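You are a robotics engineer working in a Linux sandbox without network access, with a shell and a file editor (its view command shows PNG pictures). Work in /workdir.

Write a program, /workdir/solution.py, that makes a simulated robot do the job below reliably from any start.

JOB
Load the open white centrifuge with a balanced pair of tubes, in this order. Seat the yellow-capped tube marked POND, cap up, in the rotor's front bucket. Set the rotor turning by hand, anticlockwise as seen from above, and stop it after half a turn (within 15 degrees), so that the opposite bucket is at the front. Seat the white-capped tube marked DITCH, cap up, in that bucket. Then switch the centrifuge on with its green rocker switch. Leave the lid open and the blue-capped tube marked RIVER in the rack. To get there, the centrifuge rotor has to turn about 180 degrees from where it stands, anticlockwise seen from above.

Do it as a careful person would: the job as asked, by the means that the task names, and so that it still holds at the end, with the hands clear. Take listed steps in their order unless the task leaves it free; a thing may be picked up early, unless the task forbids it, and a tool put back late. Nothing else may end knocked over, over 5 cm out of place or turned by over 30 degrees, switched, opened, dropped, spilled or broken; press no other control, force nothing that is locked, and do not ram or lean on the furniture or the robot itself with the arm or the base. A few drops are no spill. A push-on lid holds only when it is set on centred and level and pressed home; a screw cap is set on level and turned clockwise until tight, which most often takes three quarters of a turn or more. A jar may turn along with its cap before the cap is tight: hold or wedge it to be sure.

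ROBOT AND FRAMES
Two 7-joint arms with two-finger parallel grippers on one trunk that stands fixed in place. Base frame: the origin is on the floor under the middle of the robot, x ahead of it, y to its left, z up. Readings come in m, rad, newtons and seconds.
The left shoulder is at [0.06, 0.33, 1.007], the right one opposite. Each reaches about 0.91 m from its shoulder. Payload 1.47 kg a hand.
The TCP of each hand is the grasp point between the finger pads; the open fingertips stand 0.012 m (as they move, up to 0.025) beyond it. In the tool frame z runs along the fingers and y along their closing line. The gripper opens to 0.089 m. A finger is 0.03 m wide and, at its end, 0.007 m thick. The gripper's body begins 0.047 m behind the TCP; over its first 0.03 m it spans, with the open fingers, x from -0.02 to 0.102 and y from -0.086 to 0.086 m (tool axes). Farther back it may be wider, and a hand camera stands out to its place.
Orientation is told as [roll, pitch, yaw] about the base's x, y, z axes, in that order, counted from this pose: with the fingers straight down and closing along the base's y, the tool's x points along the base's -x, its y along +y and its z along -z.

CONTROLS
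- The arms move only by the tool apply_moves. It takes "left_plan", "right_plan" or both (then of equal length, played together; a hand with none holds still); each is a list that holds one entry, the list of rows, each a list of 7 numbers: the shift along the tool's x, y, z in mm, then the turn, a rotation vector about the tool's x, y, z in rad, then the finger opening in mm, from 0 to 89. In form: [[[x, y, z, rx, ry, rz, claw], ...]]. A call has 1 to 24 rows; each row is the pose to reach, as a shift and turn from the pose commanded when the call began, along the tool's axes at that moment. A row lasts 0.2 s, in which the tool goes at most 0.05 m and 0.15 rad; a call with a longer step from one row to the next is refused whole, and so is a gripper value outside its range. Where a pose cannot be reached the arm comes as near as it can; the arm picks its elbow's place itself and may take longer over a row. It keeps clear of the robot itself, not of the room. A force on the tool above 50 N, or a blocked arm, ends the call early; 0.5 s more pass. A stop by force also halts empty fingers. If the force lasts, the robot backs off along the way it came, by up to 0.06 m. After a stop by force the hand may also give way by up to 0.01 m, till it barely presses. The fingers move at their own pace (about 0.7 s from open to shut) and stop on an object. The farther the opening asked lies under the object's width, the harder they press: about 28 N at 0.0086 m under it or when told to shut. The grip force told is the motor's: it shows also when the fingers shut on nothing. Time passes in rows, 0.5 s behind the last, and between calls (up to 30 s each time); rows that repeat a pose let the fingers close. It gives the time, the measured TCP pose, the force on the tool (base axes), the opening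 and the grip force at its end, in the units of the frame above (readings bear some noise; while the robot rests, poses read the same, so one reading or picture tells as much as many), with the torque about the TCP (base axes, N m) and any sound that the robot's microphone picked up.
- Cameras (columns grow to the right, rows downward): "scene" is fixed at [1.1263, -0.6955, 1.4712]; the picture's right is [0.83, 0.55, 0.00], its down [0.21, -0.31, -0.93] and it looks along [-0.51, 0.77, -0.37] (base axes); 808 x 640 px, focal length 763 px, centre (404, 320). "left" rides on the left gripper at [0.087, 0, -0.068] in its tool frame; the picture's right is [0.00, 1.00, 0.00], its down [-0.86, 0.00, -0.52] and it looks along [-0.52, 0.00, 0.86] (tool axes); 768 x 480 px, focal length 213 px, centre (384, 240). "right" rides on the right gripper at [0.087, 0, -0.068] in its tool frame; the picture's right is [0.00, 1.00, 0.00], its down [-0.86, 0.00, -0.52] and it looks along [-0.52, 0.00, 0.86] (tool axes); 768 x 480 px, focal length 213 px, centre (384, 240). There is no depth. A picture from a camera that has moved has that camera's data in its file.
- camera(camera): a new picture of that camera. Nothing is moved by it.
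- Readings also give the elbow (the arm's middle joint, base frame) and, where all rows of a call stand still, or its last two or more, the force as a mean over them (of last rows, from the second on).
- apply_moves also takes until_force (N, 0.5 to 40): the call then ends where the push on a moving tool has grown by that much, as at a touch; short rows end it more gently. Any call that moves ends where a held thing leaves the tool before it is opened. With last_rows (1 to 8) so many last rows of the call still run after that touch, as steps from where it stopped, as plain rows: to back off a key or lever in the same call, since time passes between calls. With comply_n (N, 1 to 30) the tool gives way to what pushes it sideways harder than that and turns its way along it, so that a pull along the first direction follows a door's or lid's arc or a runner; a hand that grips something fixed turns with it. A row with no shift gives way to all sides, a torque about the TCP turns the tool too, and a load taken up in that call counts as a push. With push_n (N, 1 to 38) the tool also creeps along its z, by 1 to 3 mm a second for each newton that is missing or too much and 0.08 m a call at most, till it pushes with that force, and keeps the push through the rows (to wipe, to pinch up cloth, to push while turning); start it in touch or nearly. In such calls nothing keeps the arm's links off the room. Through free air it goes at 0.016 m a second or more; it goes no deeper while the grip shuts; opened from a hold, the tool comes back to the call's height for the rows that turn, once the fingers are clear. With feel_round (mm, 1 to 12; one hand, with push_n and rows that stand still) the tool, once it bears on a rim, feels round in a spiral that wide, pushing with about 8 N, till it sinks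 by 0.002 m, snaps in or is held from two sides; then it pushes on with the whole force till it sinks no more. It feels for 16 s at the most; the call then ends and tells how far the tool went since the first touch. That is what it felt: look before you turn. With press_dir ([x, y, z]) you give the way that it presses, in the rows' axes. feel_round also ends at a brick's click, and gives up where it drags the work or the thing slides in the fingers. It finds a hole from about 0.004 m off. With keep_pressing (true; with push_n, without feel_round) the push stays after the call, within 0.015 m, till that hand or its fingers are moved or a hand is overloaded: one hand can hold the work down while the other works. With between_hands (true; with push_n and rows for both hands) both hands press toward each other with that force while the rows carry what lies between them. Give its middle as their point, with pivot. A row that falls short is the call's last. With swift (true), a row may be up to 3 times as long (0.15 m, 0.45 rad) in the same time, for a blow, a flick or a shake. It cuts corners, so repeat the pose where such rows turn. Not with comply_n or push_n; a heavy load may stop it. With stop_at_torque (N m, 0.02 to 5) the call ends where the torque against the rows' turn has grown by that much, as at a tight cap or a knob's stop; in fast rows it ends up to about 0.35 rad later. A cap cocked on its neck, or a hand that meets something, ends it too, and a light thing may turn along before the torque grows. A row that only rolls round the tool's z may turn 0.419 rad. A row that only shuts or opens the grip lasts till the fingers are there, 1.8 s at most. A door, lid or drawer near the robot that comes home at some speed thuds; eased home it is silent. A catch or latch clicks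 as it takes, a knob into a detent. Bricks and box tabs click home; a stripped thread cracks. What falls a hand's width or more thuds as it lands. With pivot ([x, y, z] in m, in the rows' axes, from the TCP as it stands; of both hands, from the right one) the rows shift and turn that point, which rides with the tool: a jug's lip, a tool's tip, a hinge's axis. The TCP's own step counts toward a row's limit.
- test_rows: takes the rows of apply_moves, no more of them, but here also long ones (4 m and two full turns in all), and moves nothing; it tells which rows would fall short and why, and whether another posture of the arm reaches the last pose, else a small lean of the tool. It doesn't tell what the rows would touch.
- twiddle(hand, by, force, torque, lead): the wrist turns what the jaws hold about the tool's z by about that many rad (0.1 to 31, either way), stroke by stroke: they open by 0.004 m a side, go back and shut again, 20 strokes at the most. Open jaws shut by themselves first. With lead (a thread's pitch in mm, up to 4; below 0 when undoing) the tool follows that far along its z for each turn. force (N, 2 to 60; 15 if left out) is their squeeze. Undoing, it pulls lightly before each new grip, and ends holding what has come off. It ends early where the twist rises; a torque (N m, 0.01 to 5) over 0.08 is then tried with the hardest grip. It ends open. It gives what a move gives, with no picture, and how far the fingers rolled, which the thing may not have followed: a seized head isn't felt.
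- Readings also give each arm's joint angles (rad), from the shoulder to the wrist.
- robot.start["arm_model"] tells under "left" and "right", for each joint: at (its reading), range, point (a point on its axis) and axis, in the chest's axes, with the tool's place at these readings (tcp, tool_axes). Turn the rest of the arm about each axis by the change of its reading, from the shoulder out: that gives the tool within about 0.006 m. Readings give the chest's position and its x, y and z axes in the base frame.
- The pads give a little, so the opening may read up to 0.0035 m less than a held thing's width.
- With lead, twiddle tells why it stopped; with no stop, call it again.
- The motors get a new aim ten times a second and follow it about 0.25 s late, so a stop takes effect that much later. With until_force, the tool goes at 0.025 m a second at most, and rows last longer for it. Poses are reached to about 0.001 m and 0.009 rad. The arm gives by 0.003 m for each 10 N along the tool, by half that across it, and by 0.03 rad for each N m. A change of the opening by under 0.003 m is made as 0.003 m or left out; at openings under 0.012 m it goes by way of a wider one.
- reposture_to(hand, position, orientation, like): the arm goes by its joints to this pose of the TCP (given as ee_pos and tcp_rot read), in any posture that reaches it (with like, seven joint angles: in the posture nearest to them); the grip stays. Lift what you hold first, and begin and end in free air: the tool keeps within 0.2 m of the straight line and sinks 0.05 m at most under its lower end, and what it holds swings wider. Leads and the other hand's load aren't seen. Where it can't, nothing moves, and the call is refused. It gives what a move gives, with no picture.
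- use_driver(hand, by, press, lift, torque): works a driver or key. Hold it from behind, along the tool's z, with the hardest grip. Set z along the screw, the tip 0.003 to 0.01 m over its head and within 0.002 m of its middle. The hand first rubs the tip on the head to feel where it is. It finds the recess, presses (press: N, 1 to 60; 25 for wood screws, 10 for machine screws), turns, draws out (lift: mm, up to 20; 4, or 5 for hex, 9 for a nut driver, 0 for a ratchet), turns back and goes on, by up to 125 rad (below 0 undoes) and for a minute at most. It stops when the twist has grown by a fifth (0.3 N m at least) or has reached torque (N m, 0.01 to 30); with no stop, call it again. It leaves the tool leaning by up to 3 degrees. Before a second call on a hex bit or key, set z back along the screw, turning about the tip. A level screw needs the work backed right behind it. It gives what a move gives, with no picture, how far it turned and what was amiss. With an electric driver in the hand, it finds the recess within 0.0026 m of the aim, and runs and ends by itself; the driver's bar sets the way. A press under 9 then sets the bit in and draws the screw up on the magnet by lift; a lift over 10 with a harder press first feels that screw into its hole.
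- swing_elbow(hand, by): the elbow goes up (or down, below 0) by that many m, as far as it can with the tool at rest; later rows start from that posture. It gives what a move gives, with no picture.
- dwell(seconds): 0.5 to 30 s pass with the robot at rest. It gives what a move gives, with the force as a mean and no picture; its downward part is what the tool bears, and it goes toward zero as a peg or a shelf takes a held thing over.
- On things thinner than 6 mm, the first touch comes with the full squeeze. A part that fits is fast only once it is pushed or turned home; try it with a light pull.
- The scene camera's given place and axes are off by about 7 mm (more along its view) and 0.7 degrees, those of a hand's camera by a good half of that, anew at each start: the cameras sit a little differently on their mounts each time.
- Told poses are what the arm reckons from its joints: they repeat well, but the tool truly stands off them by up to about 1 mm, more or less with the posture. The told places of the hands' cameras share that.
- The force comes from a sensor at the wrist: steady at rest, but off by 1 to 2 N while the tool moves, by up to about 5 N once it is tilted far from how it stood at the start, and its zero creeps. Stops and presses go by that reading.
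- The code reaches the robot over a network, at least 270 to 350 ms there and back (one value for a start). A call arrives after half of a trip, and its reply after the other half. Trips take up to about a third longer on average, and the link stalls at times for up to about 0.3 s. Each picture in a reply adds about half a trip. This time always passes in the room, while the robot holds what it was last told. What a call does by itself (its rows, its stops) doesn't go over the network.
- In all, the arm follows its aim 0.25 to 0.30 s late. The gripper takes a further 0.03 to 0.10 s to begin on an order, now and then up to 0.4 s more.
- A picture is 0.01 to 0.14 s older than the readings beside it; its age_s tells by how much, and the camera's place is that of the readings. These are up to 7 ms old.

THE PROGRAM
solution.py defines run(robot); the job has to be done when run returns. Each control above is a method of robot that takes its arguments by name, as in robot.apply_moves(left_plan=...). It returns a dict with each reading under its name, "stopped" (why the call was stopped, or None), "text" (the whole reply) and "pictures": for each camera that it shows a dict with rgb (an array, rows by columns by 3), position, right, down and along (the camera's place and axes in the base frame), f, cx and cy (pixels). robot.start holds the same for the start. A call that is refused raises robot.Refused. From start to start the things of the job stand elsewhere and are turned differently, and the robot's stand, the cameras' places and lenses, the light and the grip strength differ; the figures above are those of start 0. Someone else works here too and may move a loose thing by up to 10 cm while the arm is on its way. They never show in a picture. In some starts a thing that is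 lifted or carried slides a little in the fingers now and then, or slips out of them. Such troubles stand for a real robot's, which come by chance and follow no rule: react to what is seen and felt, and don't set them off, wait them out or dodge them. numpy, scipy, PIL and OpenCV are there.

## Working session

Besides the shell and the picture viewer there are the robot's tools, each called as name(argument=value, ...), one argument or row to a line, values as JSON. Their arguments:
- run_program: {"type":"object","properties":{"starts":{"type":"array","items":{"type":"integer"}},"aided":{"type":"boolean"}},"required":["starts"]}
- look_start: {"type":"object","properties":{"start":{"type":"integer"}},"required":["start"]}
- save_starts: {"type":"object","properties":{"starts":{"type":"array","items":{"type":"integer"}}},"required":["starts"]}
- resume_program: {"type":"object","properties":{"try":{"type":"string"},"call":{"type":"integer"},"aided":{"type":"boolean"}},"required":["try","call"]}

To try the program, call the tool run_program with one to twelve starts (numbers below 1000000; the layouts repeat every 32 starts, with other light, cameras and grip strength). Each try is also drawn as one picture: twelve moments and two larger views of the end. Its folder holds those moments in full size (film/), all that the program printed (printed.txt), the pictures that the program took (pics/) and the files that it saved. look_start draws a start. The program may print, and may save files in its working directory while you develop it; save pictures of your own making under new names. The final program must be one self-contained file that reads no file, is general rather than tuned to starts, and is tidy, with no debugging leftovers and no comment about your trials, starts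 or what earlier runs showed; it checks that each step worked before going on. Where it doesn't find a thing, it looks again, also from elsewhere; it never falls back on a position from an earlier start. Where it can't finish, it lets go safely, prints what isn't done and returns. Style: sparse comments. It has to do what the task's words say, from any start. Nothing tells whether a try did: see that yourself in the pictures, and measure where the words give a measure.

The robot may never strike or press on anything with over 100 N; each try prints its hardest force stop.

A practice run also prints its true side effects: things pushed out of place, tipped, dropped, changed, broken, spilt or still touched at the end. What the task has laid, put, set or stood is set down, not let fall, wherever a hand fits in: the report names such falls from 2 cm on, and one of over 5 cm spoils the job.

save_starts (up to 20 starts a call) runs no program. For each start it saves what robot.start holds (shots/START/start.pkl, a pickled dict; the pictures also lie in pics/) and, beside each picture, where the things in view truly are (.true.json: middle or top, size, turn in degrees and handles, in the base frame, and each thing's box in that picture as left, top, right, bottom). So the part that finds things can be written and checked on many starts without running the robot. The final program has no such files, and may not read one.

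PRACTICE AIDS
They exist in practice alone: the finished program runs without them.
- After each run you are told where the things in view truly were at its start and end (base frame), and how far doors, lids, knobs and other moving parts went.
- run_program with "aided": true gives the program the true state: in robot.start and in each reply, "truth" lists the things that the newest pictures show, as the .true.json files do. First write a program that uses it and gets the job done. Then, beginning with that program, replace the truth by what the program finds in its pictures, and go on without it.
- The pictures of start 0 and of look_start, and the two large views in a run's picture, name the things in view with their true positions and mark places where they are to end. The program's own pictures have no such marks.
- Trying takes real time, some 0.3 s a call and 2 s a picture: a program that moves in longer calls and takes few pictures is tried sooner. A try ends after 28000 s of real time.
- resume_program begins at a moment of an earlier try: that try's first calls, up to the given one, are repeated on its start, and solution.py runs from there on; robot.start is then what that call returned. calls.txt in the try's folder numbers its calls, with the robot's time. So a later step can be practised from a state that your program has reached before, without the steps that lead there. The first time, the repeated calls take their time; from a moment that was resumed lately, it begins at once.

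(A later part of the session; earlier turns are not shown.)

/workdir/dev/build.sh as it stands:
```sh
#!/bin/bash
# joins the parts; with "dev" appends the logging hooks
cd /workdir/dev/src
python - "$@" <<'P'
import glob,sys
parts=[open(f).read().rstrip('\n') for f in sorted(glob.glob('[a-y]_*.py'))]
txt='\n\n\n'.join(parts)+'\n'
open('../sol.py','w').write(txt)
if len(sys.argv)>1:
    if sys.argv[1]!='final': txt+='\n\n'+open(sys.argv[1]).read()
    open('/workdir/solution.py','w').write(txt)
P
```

```bash
cd /workdir/runs; for r in 024_start41 024_start43; do ls $r; grep -n "STOP" $r/log.txt | tail -2 | cut -c1-400; grep -i "force\|stop" $r/calls.txt | tail -3 | cut -c1-300; done; sed -n '/switch_on/,$p' 024_start41/log.txt | cut -c1-150
```

```text
calls.txt
film
film.png
log.txt
pics
printed.txt
rec.pkl
solution.py
152:  68 t160.6 app l [0.7738, 0.2198, 1.1106] R(h0 t64) F [-0.1, -0.4, 0.7] w 0.0156 q [0.7, 0.4, -0.7, 1.8, -0.3, -0.1, 0.5] e [0.19, 0.26, 1.27] STOP stopped in row 23 (left hand): the force on the tool changed by as much as was asked; the   
179:  83 t189.6 app l [0.6055, 0.0549, 0.9955] R(h0 t55) F [-2.2, 0.8, 1.7] w 0.0 q [0.7, 0.1, -0.2, 2.1, -1.5, 0.4, 1.8] e [0.13, 0.28, 1.29] STOP stopped in row 4 (left hand): the force on the tool passed its limit at 50 N (the readings  click
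calls.txt
film
film.png
log.txt
pics
printed.txt
rec.pkl
solution.py
154:  70 t158.4 app l [0.7254, 0.2757, 1.1114] R(h0 t63) F [0.2, 0.0, 1.3] w 0.0156 q [0.2, 0.1, -0.3, 1.9, -1.1, -0.1, 1.2] e [0.15, 0.32, 1.29] STOP stopped in row 23 (left hand): the force on the tool changed by as much as was asked; the   
181:  85 t186.1 app l [0.5563, 0.1056, 0.9965] R(h0 t55) F [-0.1, 0.3, 0.6] w 0.0 q [-0.9, -0.5, 1.3, 2.4, -0.9, -0.0, 1.4] e [0.03, 0.21, 1.28] STOP stopped in row 7 (left hand): the force on the tool passed its limit at 50 N (the readings  click
> switch_on ()
  74 t170.7 app l [0.5373, 0.0523, 1.0855] R(h0 t55) F [-0.5, -0.3, 0.2] w 0.0 q [0.8, -0.2, -0.1, 2.2, -1.2, 0.6, 1.5] e [0.06, 0.34, 1.31]   
  75 pic left [(' tube', [1.0, 0.22, 1.079], 0), ('rotor', [0.89, 0.22, 1.041], 179.9), (' tube', [0.78, 0.22, 1.079], 0), (' tube', [0.745, -0.067, 0
     display_lit () -> False 0.04s
     find_rocker () -> [0.6183, 0.0542, 0.9704] 0.00s
  76 t173.2 app l [0.5967, 0.0547, 1.0095] R(h0 t55) F [-0.3, -0.3, 0.0] w 0.0 q [0.7, 0.1, -0.2, 2.1, -1.4, 0.4, 1.7] e [0.12, 0.29, 1.3]   
  77 t176.2 app l [0.6022, 0.0534, 1.0018] R(h0 t55) F [0.0, -0.2, 0.0] w 0.0 q [0.7, 0.1, -0.2, 2.1, -1.4, 0.4, 1.8] e [0.13, 0.29, 1.29]   
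  78 t178.6 app l [0.6029, 0.0543, 1.0] R(h0 t55) F [-0.2, -0.4, 0.1] w 0.0 q [0.7, 0.1, -0.2, 2.1, -1.4, 0.4, 1.8] e [0.13, 0.29, 1.29]   
  79 t180.9 app l [0.6042, 0.054, 0.9993] R(h0 t55) F [-0.2, -0.4, 0.0] w 0.0 q [0.7, 0.1, -0.2, 2.1, -1.4, 0.4, 1.8] e [0.13, 0.28, 1.29]   
  80 t183.3 app l [0.6054, 0.0534, 0.9986] R(h0 t55) F [-1.9, -1.2, 2.4] w 0.0 q [0.7, 0.1, -0.2, 2.1, -1.4, 0.4, 1.8] e [0.13, 0.28, 1.29]   
  81 t185.7 app l [0.6054, 0.0534, 0.9985] R(h0 t55) F [-6.0, 0.3, 5.7] w 0.0 q [0.7, 0.1, -0.2, 2.1, -1.4, 0.4, 1.8] e [0.13, 0.28, 1.29]   
  82 t187.9 app l [0.6054, 0.0535, 0.9984] R(h0 t55) F [-8.0, 0.5, 7.3] w 0.0 q [0.7, 0.1, -0.2, 2.1, -1.4, 0.4, 1.8] e [0.13, 0.28, 1.29]   
  83 t189.6 app l [0.6055, 0.0549, 0.9955] R(h0 t55) F [-2.2, 0.8, 1.7] w 0.0 q [0.7, 0.1, -0.2, 2.1, -1.5, 0.4, 1.8] e [0.13, 0.28, 1.29] STOP stoppe
  84 t191.2 app l [0.5811, 0.054, 1.027] R(h0 t55) F [-0.1, -0.1, 0.3] w 0.0 q [0.7, 0.0, -0.1, 2.2, -1.4, 0.5, 1.7] e [0.1, 0.3, 1.3]   
  85 t192.7 app l [0.5367, 0.0532, 1.0861] R(h0 t55) F [-0.2, -0.3, 0.0] w 0.0 q [0.7, -0.2, -0.1, 2.2, -1.2, 0.6, 1.5] e [0.06, 0.34, 1.3]   
  86 pic left [(' tube', [1.0, 0.22, 1.079], 0), ('rotor', [0.89, 0.22, 1.041], 179.9), (' tube', [0.78, 0.22, 1.079], 0), (' tube', [0.745, -0.067, 0
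     display_lit () -> True 0.04s
> withdraw ()
  87 t194.8 app l [0.5373, 0.0531, 1.1987] R(h0 t55) F [-0.1, -0.5, -0.1] w 0.0 q [0.8, -0.2, -0.1, 2.0, -0.9, 0.8, 1.2] e [0.05, 0.35, 1.3]   
  88 t198.7 app l [0.3518, 0.5741, 1.3672] R(h40 t35) F [0.5, -0.5, -0.2] w 0.0888 q [0.6, -0.7, -0.5, 1.5, -0.7, 1.7, 0.5] e [-0.05, 0.43, 1.26]   
```

```bash
cd /workdir/dev; cp -r src src_v028; ./build.sh final; cd ..; python -c "import ast;ast.parse(open('solution.py').read())"; tail -25 solution.py; grep -n "open(\|truth\|pickle" solution.py; md5sum solution.py
```

```text
            if hand.tube is not None:
                self.put_back(hand)
        if self.case is not None:
            self.use(None)


def run(robot):
    job = Job(robot)
    steps = [("find centrifuge and rack", job.prepare),
             ("seat the yellow tube", lambda: job.seat("yellow")),
             ("turn the rotor by half a turn", job.half_turn),
             ("seat the white tube", lambda: job.seat("white")),
             ("check the load", job.check),
             ("switch the centrifuge on", job.switch_on)]
    try:
        while steps:
            steps[0][1]()
            del steps[0]
        print("Done.")
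    except (Unfinished, robot.Refused) as reason:
        print(f"Stopped: {reason}. Not done: {'; '.join(name for name, _ in steps)}.")
    try:
        job.withdraw()
    except (Unfinished, robot.Refused) as reason:
        print(f"The hands are not back at rest: {reason}.")
d6a04a96d341951c3d6cc2c46e9c3067  solution.py
```

run_program(
  starts=[22,23,24,25,26,27,28,29,30],
)

```text
start 22: the program ran to its end; ended at 201 s after 94 calls; force stops 0; side effects: none; picture: runs/028_start22/film.png
truly, at the start (base frame, m): centrifuge tube middle [0.733, -0.109, 0.973], turned -90.0 degrees; centrifuge rotor middle [0.89, 0.22, 1.041], turned to 0.0 degrees (shut 0.0, open 180.0); centrifuge tube middle [0.733, -0.193, 0.973], turned -90.0 degrees; centrifuge back bucket top [1.0, 0.22, 1.02], turned -90.0 degrees; centrifuge power switch middle [0.626, 0.055, 0.975], turned to -7.0 degrees (shut -7.0, open 7.0); centrifuge stop button middle [0.618, 0.13, 0.968], slid to -0.0 (shut 0.0, open 0.004); centrifuge tube middle [0.733, -0.067, 0.973], turned -90.0 degrees
truly, at the end (base frame, m): centrifuge tube middle [1.0, 0.218, 1.079], turned 111.0 degrees; centrifuge front bucket top [1.0, 0.219, 1.02], turned 89.0 degrees; centrifuge rotor middle [0.89, 0.22, 1.041], turned to 179.4 degrees (shut 0.0, open 180.0); centrifuge tube middle [0.781, 0.221, 1.079], turned -61.0 degrees; centrifuge power switch middle [0.626, 0.055, 0.975], turned to 7.0 degrees (shut -7.0, open 7.0)
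truly, parts that move: centrifuge rotor turns from 0 (shut) to 180 (open) degrees: 0 at the start, 0 to 179.4 on the way, 179.4 at the end; centrifuge power switch turns from -7 (shut) to 7 (open) degrees: -7 at the start, -7 to 7 on the way, 7 at the end; centrifuge stop button slides from 0 (shut) to 4 (open) mm: -0 at the start, -0 to -0 on the way, -0 at the end; centrifuge speed dial turns from 0 (shut) to 180 (open) degrees: 0 at the start, 0 to 0 on the way, 0 at the end; centrifuge time dial turns from 0 (shut) to 180 (open) degrees: 0 at the start, 0 to 0 on the way, 0 at the end; centrifuge start button slides from 0 (shut) to 4 (open) mm: -0 at the start, -0 to -0 on the way, -0 at the end; centrifuge lid turns from 0 (shut) to 85 (open) degrees: 85 at the start, 85 to 85 on the way, 85 at the end; photometer wavelength dial turns from 0 (shut) to 240 (open) degrees: 0 at the start, 0 to 0 on the way, 0 at the end
Done.

start 23: the program ran to its end; ended at 196 s after 89 calls; force stops 0; side effects: none; picture: runs/028_start23/film.png
truly, at the start (base frame, m): centrifuge tube middle [0.64, -0.207, 0.973], turned -90.0 degrees; centrifuge rotor middle [0.89, 0.17, 1.041], turned to 0.0 degrees (shut 0.0, open 180.0); centrifuge tube middle [0.64, -0.291, 0.973], turned -90.0 degrees; centrifuge back bucket top [1.0, 0.17, 1.02], turned -90.0 degrees; centrifuge power switch middle [0.626, 0.005, 0.975], turned to -7.0 degrees (shut -7.0, open 7.0)
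truly, at the end (base frame, m): centrifuge tube middle [1.0, 0.166, 1.079], turned 98.0 degrees; centrifuge front bucket top [1.0, 0.167, 1.02], turned 88.0 degrees; centrifuge rotor middle [0.89, 0.17, 1.041], turned to 178.2 degrees (shut 0.0, open 180.0); centrifuge tube middle [0.781, 0.175, 1.079], turned -46.0 degrees; centrifuge power switch middle [0.626, 0.005, 0.975], turned to 7.0 degrees (shut -7.0, open 7.0)
truly, parts that move: centrifuge rotor turns from 0 (shut) to 180 (open) degrees: 0 at the start, -0.4 to 178.3 on the way, 178.2 at the end; centrifuge power switch turns from -7 (shut) to 7 (open) degrees: -7 at the start, -7 to 7 on the way, 7 at the end; centrifuge speed dial turns from 0 (shut) to 180 (open) degrees: 0 at the start, 0 to 0 on the way, 0 at the end; centrifuge time dial turns from 0 (shut) to 180 (open) degrees: 0 at the start, 0 to 0 on the way, 0 at the end; centrifuge start button slides from 0 (shut) to 4 (open) mm: -0 at the start, -0 to -0 on the way, -0 at the end; centrifuge stop button slides from 0 (shut) to 4 (open) mm: -0 at the start, -0 to -0 on the way, -0 at the end; centrifuge lid turns from 0 (shut) to 85 (open) degrees: 85 at the start, 85 to 85 on the way, 85 at the end; photometer wavelength dial turns from 0 (shut) to 240 (open) degrees: 0 at the start, 0 to 0 on the way, 0 at the end
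Done.

start 24: the program ran to its end; ended at 194 s after 87 calls; force stops 0; side effects: none; picture: runs/028_start24/film.png
truly, at the start (base frame, m): centrifuge tube middle [0.738, -0.109, 0.973], turned -90.0 degrees; centrifuge rotor middle [0.84, 0.22, 1.041], turned to 0.0 degrees (shut 0.0, open 180.0); centrifuge tube middle [0.738, -0.193, 0.973], turned -90.0 degrees; centrifuge power switch middle [0.576, 0.055, 0.975], turned to -7.0 degrees (shut -7.0, open 7.0); centrifuge stop button middle [0.568, 0.13, 0.968], slid to -0.0 (shut 0.0, open 0.004); centrifuge start button middle [0.568, 0.19, 0.968], slid to -0.0 (shut 0.0, open 0.004); centrifuge time dial middle [0.562, 0.29, 0.972], turned to 0.0 degrees (shut 0.0, open 180.0); centrifuge speed dial middle [0.57, 0.38, 0.978], turned to 0.0 degrees (shut 0.0, open 180.0)
truly, at the end (base frame, m): centrifuge tube middle [0.951, 0.215, 1.079], turned 93.0 degrees; centrifuge front bucket top [0.95, 0.216, 1.02], turned 88.0 degrees; centrifuge rotor middle [0.84, 0.22, 1.041], turned to 177.9 degrees (shut 0.0, open 180.0); centrifuge tube middle [0.729, 0.224, 1.079], turned -59.0 degrees; centrifuge power switch middle [0.576, 0.055, 0.975], turned to 7.0 degrees (shut -7.0, open 7.0)
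truly, parts that move: centrifuge rotor turns from 0 (shut) to 180 (open) degrees: 0 at the start, -0.5 to 177.9 on the way, 177.9 at the end; centrifuge power switch turns from -7 (shut) to 7 (open) degrees: -7 at the start, -7 to 7 on the way, 7 at the end; centrifuge stop button slides from 0 (shut) to 4 (open) mm: -0 at the start, -0 to -0 on the way, -0 at the end; centrifuge start button slides from 0 (shut) to 4 (open) mm: -0 at the start, -0 to -0 on the way, -0 at the end; centrifuge time dial turns from 0 (shut) to 180 (open) degrees: 0 at the start, 0 to 0 on the way, 0 at the end; centrifuge speed dial turns from 0 (shut) to 180 (open) degrees: 0 at the start, 0 to 0 on the way, 0 at the end; photometer wavelength dial turns from 0 (shut) to 240 (open) degrees: 0 at the start, 0 to 0 on the way, 0 at the end; centrifuge lid turns from 0 (shut) to 85 (open) degrees: 85 at the start, 85 to 85 on the way, 85 at the end
Done.

start 25: the program ran to its end; ended at 199 s after 89 calls; force stops 1, the hardest at 50 N; side effects: none; picture: runs/028_start25/film.png
truly, at the start (base frame, m): centrifuge tube middle [0.59, -0.194, 0.973], turned -90.0 degrees; centrifuge rotor middle [0.84, 0.17, 1.041], turned to 0.0 degrees (shut 0.0, open 180.0); centrifuge tube middle [0.59, -0.278, 0.973], turned -90.0 degrees; centrifuge back bucket top [0.95, 0.17, 1.02], turned -90.0 degrees; centrifuge power switch middle [0.576, 0.005, 0.975], turned to -7.0 degrees (shut -7.0, open 7.0); centrifuge tube middle [0.59, -0.152, 0.973], turned -90.0 degrees; centrifuge start button middle [0.568, 0.14, 0.968], slid to -0.0 (shut 0.0, open 0.004); centrifuge stop button middle [0.568, 0.08, 0.968], slid to -0.0 (shut 0.0, open 0.004); centrifuge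 time dial middle [0.562, 0.24, 0.972], turned to 0.0 degrees (shut 0.0, open 180.0)
truly, at the end (base frame, m): centrifuge tube middle [0.949, 0.17, 1.079], turned 91.0 degrees; centrifuge front bucket top [0.95, 0.17, 1.02], turned 90.0 degrees; centrifuge rotor middle [0.84, 0.17, 1.041], turned to 179.8 degrees (shut 0.0, open 180.0); centrifuge tube middle [0.731, 0.171, 1.079], turned -68.0 degrees; centrifuge power switch middle [0.576, 0.005, 0.975], turned to 7.0 degrees (shut -7.0, open 7.0)
truly, parts that move: centrifuge rotor turns from 0 (shut) to 180 (open) degrees: 0 at the start, 0 to 179.8 on the way, 179.8 at the end; centrifuge power switch turns from -7 (shut) to 7 (open) degrees: -7 at the start, -7 to 7 on the way, 7 at the end; centrifuge start button slides from 0 (shut) to 4 (open) mm: -0 at the start, -0 to -0 on the way, -0 at the end; centrifuge stop button slides from 0 (shut) to 4 (open) mm: -0 at the start, -0 to -0 on the way, -0 at the end; centrifuge time dial turns from 0 (shut) to 180 (open) degrees: 0 at the start, 0 to 0 on the way, 0 at the end; centrifuge speed dial turns from 0 (shut) to 180 (open) degrees: 0 at the start, 0 to 0 on the way, 0 at the end; photometer wavelength dial turns from 0 (shut) to 240 (open) degrees: 0 at the start, 0 to 0 on the way, 0 at the end; centrifuge lid turns from 0 (shut) to 85 (open) degrees: 85 at the start, 85 to 85 on the way, 85 at the end
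Done.

start 26: the program ran to its end; ended at 193 s after 88 calls; force stops 0; side effects: none; picture: runs/028_start26/film.png
truly, at the start (base frame, m): centrifuge tube middle [0.72, -0.059, 0.973], turned -90.0 degrees; centrifuge rotor middle [0.89, 0.27, 1.041], turned to 0.0 degrees (shut 0.0, open 180.0); centrifuge tube middle [0.72, -0.143, 0.973], turned -90.0 degrees; centrifuge back bucket top [1.0, 0.27, 1.02], turned -90.0 degrees; centrifuge power switch middle [0.626, 0.105, 0.975], turned to -7.0 degrees (shut -7.0, open 7.0); photometer wavelength dial middle [0.693, -0.305, 0.975], turned to 0.0 degrees (shut 0.0, open 240.0); centrifuge tube middle [0.72, -0.017, 0.973], turned -90.0 degrees; tube rack middle [0.72, -0.08, 0.935], turned -90.0 degrees
truly, at the end (base frame, m): centrifuge tube middle [0.998, 0.27, 1.079], turned 91.0 degrees; centrifuge front bucket top [1.0, 0.27, 1.02], turned 90.0 degrees; centrifuge rotor middle [0.89, 0.27, 1.041], turned to 180.0 degrees (shut 0.0, open 180.0); centrifuge tube middle [0.782, 0.27, 1.079], turned -79.0 degrees; centrifuge power switch middle [0.626, 0.105, 0.975], turned to 7.0 degrees (shut -7.0, open 7.0)
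truly, parts that move: centrifuge rotor turns from 0 (shut) to 180 (open) degrees: 0 at the start, 0 to 180 on the way, 180 at the end; centrifuge power switch turns from -7 (shut) to 7 (open) degrees: -7 at the start, -7 to 7 on the way, 7 at the end; photometer wavelength dial turns from 0 (shut) to 240 (open) degrees: 0 at the start, 0 to 0 on the way, 0 at the end; centrifuge time dial turns from 0 (shut) to 180 (open) degrees: 0 at the start, 0 to 0 on the way, 0 at the end; centrifuge speed dial turns from 0 (shut) to 180 (open) degrees: 0 at the start, 0 to 0 on the way, 0 at the end; centrifuge start button slides from 0 (shut) to 4 (open) mm: -0 at the start, -0 to -0 on the way, -0 at the end; centrifuge stop button slides from 0 (shut) to 4 (open) mm: -0 at the start, -0 to -0 on the way, -0 at the end; centrifuge lid turns from 0 (shut) to 85 (open) degrees: 85 at the start, 85 to 85 on the way, 85 at the end
Done.

start 27: the program ran to its end; ended at 189 s after 89 calls; force stops 0; side effects: none; picture: runs/028_start27/film.png
truly, at the start (base frame, m): centrifuge tube middle [0.641, -0.109, 0.973], turned -90.0 degrees; centrifuge front bucket top [0.73, 0.22, 1.02], turned -90.0 degrees; centrifuge rotor middle [0.84, 0.22, 1.041], turned to 0.0 degrees (shut 0.0, open 180.0); centrifuge tube middle [0.641, -0.193, 0.973], turned -90.0 degrees; centrifuge back bucket top [0.95, 0.22, 1.02], turned -90.0 degrees; centrifuge power switch middle [0.576, 0.055, 0.975], turned to -7.0 degrees (shut -7.0, open 7.0); centrifuge start button middle [0.568, 0.19, 0.968], slid to -0.0 (shut 0.0, open 0.004); centrifuge stop button middle [0.568, 0.13, 0.968], slid to -0.0 (shut 0.0, open 0.004); centrifuge time dial middle [0.562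, 0.29, 0.972], turned to 0.0 degrees (shut 0.0, open 180.0); centrifuge speed dial middle [0.57, 0.38, 0.978], turned to 0.0 degrees (shut 0.0, open 180.0)
truly, at the end (base frame, m): centrifuge tube middle [0.949, 0.218, 1.079], turned 90.0 degrees; centrifuge front bucket top [0.95, 0.219, 1.02], turned 90.0 degrees; centrifuge rotor middle [0.84, 0.22, 1.041], turned to 179.6 degrees (shut 0.0, open 180.0); centrifuge tube middle [0.731, 0.221, 1.079], turned -84.0 degrees; centrifuge back bucket top [0.73, 0.221, 1.02], turned 90.0 degrees; centrifuge power switch middle [0.576, 0.055, 0.975], turned to 7.0 degrees (shut -7.0, open 7.0)
truly, parts that move: centrifuge rotor turns from 0 (shut) to 180 (open) degrees: 0 at the start, 0 to 179.6 on the way, 179.6 at the end; centrifuge power switch turns from -7 (shut) to 7 (open) degrees: -7 at the start, -7 to 7 on the way, 7 at the end; centrifuge start button slides from 0 (shut) to 4 (open) mm: -0 at the start, -0 to -0 on the way, -0 at the end; centrifuge stop button slides from 0 (shut) to 4 (open) mm: -0 at the start, -0 to -0 on the way, -0 at the end; centrifuge time dial turns from 0 (shut) to 180 (open) degrees: 0 at the start, 0 to 0 on the way, 0 at the end; centrifuge speed dial turns from 0 (shut) to 180 (open) degrees: 0 at the start, 0 to 0 on the way, 0 at the end; photometer wavelength dial turns from 0 (shut) to 240 (open) degrees: 0 at the start, 0 to 0 on the way, 0 at the end; centrifuge lid turns from 0 (shut) to 85 (open) degrees: 85 at the start, 85 to 85 on the way, 85 at the end
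Done.

start 28: the program ran to its end; ended at 241 s after 111 calls; force stops 0; side effects: none; picture: runs/028_start28/film.png
truly, at the start (base frame, m): centrifuge tube middle [0.753, -0.159, 0.973], turned -90.0 degrees; centrifuge rotor middle [0.84, 0.17, 1.041], turned to 0.0 degrees (shut 0.0, open 180.0); centrifuge tube middle [0.753, -0.243, 0.973], turned -90.0 degrees; centrifuge power switch middle [0.576, 0.005, 0.975], turned to -7.0 degrees (shut -7.0, open 7.0); centrifuge start button middle [0.568, 0.14, 0.968], slid to -0.0 (shut 0.0, open 0.004); centrifuge stop button middle [0.568, 0.08, 0.968], slid to -0.0 (shut 0.0, open 0.004); centrifuge time dial middle [0.562, 0.24, 0.972], turned to 0.0 degrees (shut 0.0, open 180.0); centrifuge speed dial middle [0.57, 0.33, 0.978], turned to 0.0 degrees (shut 0.0, open 180.0)
truly, at the end (base frame, m): centrifuge tube middle [0.95, 0.166, 1.079], turned 99.0 degrees; centrifuge front bucket top [0.95, 0.166, 1.02], turned 88.0 degrees; centrifuge rotor middle [0.84, 0.17, 1.041], turned to 178.1 degrees (shut 0.0, open 180.0); centrifuge tube middle [0.731, 0.174, 1.079], turned 56.0 degrees; centrifuge power switch middle [0.576, 0.005, 0.975], turned to 7.0 degrees (shut -7.0, open 7.0)
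truly, parts that move: centrifuge rotor turns from 0 (shut) to 180 (open) degrees: 0 at the start, -0.3 to 178.1 on the way, 178.1 at the end; centrifuge power switch turns from -7 (shut) to 7 (open) degrees: -7 at the start, -7 to 7 on the way, 7 at the end; centrifuge start button slides from 0 (shut) to 4 (open) mm: -0 at the start, -0 to -0 on the way, -0 at the end; centrifuge stop button slides from 0 (shut) to 4 (open) mm: -0 at the start, -0 to -0 on the way, -0 at the end; centrifuge time dial turns from 0 (shut) to 180 (open) degrees: 0 at the start, 0 to 0 on the way, 0 at the end; centrifuge speed dial turns from 0 (shut) to 180 (open) degrees: 0 at the start, 0 to 0 on the way, 0 at the end; photometer wavelength dial turns from 0 (shut) to 240 (open) degrees: 0 at the start, 0 to 0 on the way, 0 at the end; centrifuge lid turns from 0 (shut) to 85 (open) degrees: 85 at the start, 85 to 85 on the way, 85 at the end
Done.

start 29: the program ran to its end; ended at 186 s after 85 calls; force stops 0; side effects: none; picture: runs/028_start29/film.png
truly, at the start (base frame, m): centrifuge tube middle [0.69, -0.109, 0.973], turned -90.0 degrees; centrifuge front bucket top [0.78, 0.22, 1.02], turned -90.0 degrees; centrifuge rotor middle [0.89, 0.22, 1.041], turned to 0.0 degrees (shut 0.0, open 180.0); centrifuge tube middle [0.69, -0.193, 0.973], turned -90.0 degrees; centrifuge back bucket top [1.0, 0.22, 1.02], turned -90.0 degrees; centrifuge power switch middle [0.626, 0.055, 0.975], turned to -7.0 degrees (shut -7.0, open 7.0); centrifuge tube middle [0.69, -0.067, 0.973], turned -90.0 degrees; tube rack middle [0.69, -0.13, 0.935], turned -90.0 degrees
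truly, at the end (base frame, m): centrifuge tube middle [1.002, 0.215, 1.079], turned 97.0 degrees; centrifuge front bucket top [1.0, 0.216, 1.02], turned 88.0 degrees; centrifuge rotor middle [0.89, 0.22, 1.041], turned to 177.7 degrees (shut 0.0, open 180.0); centrifuge tube middle [0.782, 0.226, 1.079], turned -74.0 degrees; centrifuge back bucket top [0.78, 0.224, 1.02], turned 88.0 degrees; centrifuge power switch middle [0.626, 0.055, 0.975], turned to 7.0 degrees (shut -7.0, open 7.0)
truly, parts that move: centrifuge rotor turns from 0 (shut) to 180 (open) degrees: 0 at the start, -1.1 to 178 on the way, 177.7 at the end; centrifuge power switch turns from -7 (shut) to 7 (open) degrees: -7 at the start, -7 to 7 on the way, 7 at the end; centrifuge speed dial turns from 0 (shut) to 180 (open) degrees: 0 at the start, 0 to 0 on the way, 0 at the end; centrifuge time dial turns from 0 (shut) to 180 (open) degrees: 0 at the start, 0 to 0 on the way, 0 at the end; centrifuge start button slides from 0 (shut) to 4 (open) mm: -0 at the start, -0 to -0 on the way, -0 at the end; centrifuge stop button slides from 0 (shut) to 4 (open) mm: -0 at the start, -0 to -0 on the way, -0 at the end; centrifuge lid turns from 0 (shut) to 85 (open) degrees: 85 at the start, 85 to 85 on the way, 85 at the end; photometer wavelength dial turns from 0 (shut) to 240 (open) degrees: 0 at the start, 0 to 0 on the way, 0 at the end
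Done.

start 30: the program ran to its end; ended at 194 s after 88 calls; force stops 0; side effects: none; picture: runs/028_start30/film.png
truly, at the start (base frame, m): centrifuge tube middle [0.738, -0.109, 0.973], turned -90.0 degrees; centrifuge rotor middle [0.89, 0.22, 1.041], turned to 0.0 degrees (shut 0.0, open 180.0); centrifuge tube middle [0.738, -0.193, 0.973], turned -90.0 degrees; centrifuge back bucket top [1.0, 0.22, 1.02], turned -90.0 degrees; centrifuge power switch middle [0.626, 0.055, 0.975], turned to -7.0 degrees (shut -7.0, open 7.0); photometer read button middle [0.685, -0.53, 0.961], slid to -0.0 (shut 0.0, open 0.004); photometer power switch middle [0.696, -0.62, 0.97], turned to 7.0 degrees (shut -7.0, open 7.0); cuvette middle [0.64, -0.746, 0.939], turned -90.0 degrees; photometer zero button middle [0.685, -0.46, 0.961], slid to -0.0 (shut 0.0, open 0.004); cuvette middle [0.64, -0.782, 0.939], turned -90.0 degrees; cuvette middle [0.64, -0.818, 0.939], turned -90.0 degrees
truly, at the end (base frame, m): centrifuge tube middle [1.0, 0.222, 1.079], turned 97.0 degrees; centrifuge front bucket top [1.0, 0.22, 1.02], turned 90.0 degrees; centrifuge rotor middle [0.89, 0.22, 1.041], turned to 180.0 degrees (shut 0.0, open 180.0); centrifuge tube middle [0.78, 0.22, 1.079], turned -61.0 degrees; centrifuge power switch middle [0.626, 0.055, 0.975], turned to 7.0 degrees (shut -7.0, open 7.0)
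truly, parts that move: centrifuge rotor turns from 0 (shut) to 180 (open) degrees: 0 at the start, 0 to 180 on the way, 180 at the end; centrifuge power switch turns from -7 (shut) to 7 (open) degrees: -7 at the start, -7 to 7 on the way, 7 at the end; photometer read button slides from 0 (shut) to 4 (open) mm: -0 at the start, -0 to -0 on the way, -0 at the end; photometer power switch turns from -7 (shut) to 7 (open) degrees: 7 at the start, 7 to 7 on the way, 7 at the end; photometer zero button slides from 0 (shut) to 4 (open) mm: -0 at the start, -0 to -0 on the way, -0 at the end; centrifuge speed dial turns from 0 (shut) to 180 (open) degrees: 0 at the start, 0 to 0 on the way, 0 at the end; centrifuge time dial turns from 0 (shut) to 180 (open) degrees: 0 at the start, 0 to 0 on the way, 0 at the end; centrifuge start button slides from 0 (shut) to 4 (open) mm: -0 at the start, -0 to -0 on the way, -0 at the end
Done.
```

```bash
cd /workdir/runs; ls 028_start25/film 028_start25/pics | head -50; tail -12 028_start25/calls.txt | cut -c1-260; python3 - <<'P'
from PIL import Image, ImageDraw
import glob
M=Image.new('RGB',(3*480,3*380))
for i,s in enumerate(range(22,31)):
    f=sorted(glob.glob(f'028_start{s}/film/*.*g'))
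    f=[x for x in f if 'scene' in x or x.split('/')[-1][:2].isdigit()][-1]
    im=Image.open(f).convert('RGB').resize((480,380),Image.LANCZOS); ImageDraw.Draw(im).text((5,5),f,fill=(255,0,0))
    M.paste(im,(i%3*480,i//3*380))
M.save('/tmp/m1.png')
P
```

```text
028_start25/film:
00_0s.png
01_14s.png
02_37s.png
03_50s.png
04_64s.png
05_85s.png
06_101s.png
07_118s.png
08_132s.png
09_151s.png
10_178s.png
11_199s.png

028_start25/pics:
000_left.json
000_left.png
000_right.json
000_right.png
000_scene.json
000_scene.png
004_left.json
004_left.png
005_right.json
005_right.png
009_left.json
009_left.png
011_left.json
011_left.png
015_left.json
015_left.png
019_left.json
019_left.png
026_left.json
026_left.png
030_left.json
030_left.png
035_left.json
035_left.png
047_left.json
047_left.png
059_left.json
059_left.png
072_left.json
072_left.png
074_left.json
074_left.png
078_left.json
078_left.png
082_left.json
78 175.7 s apply_moves
79 178.0 s apply_moves
80 180.3 s apply_moves
81 182.6 s apply_moves
82 184.9 s apply_moves
83 187.2 s apply_moves
84 189.2 s apply_moves
85 190.5 s apply_moves
86 192.6 s apply_moves
87 192.9 s camera
88 194.6 s apply_moves
89 198.8 s apply_moves
```

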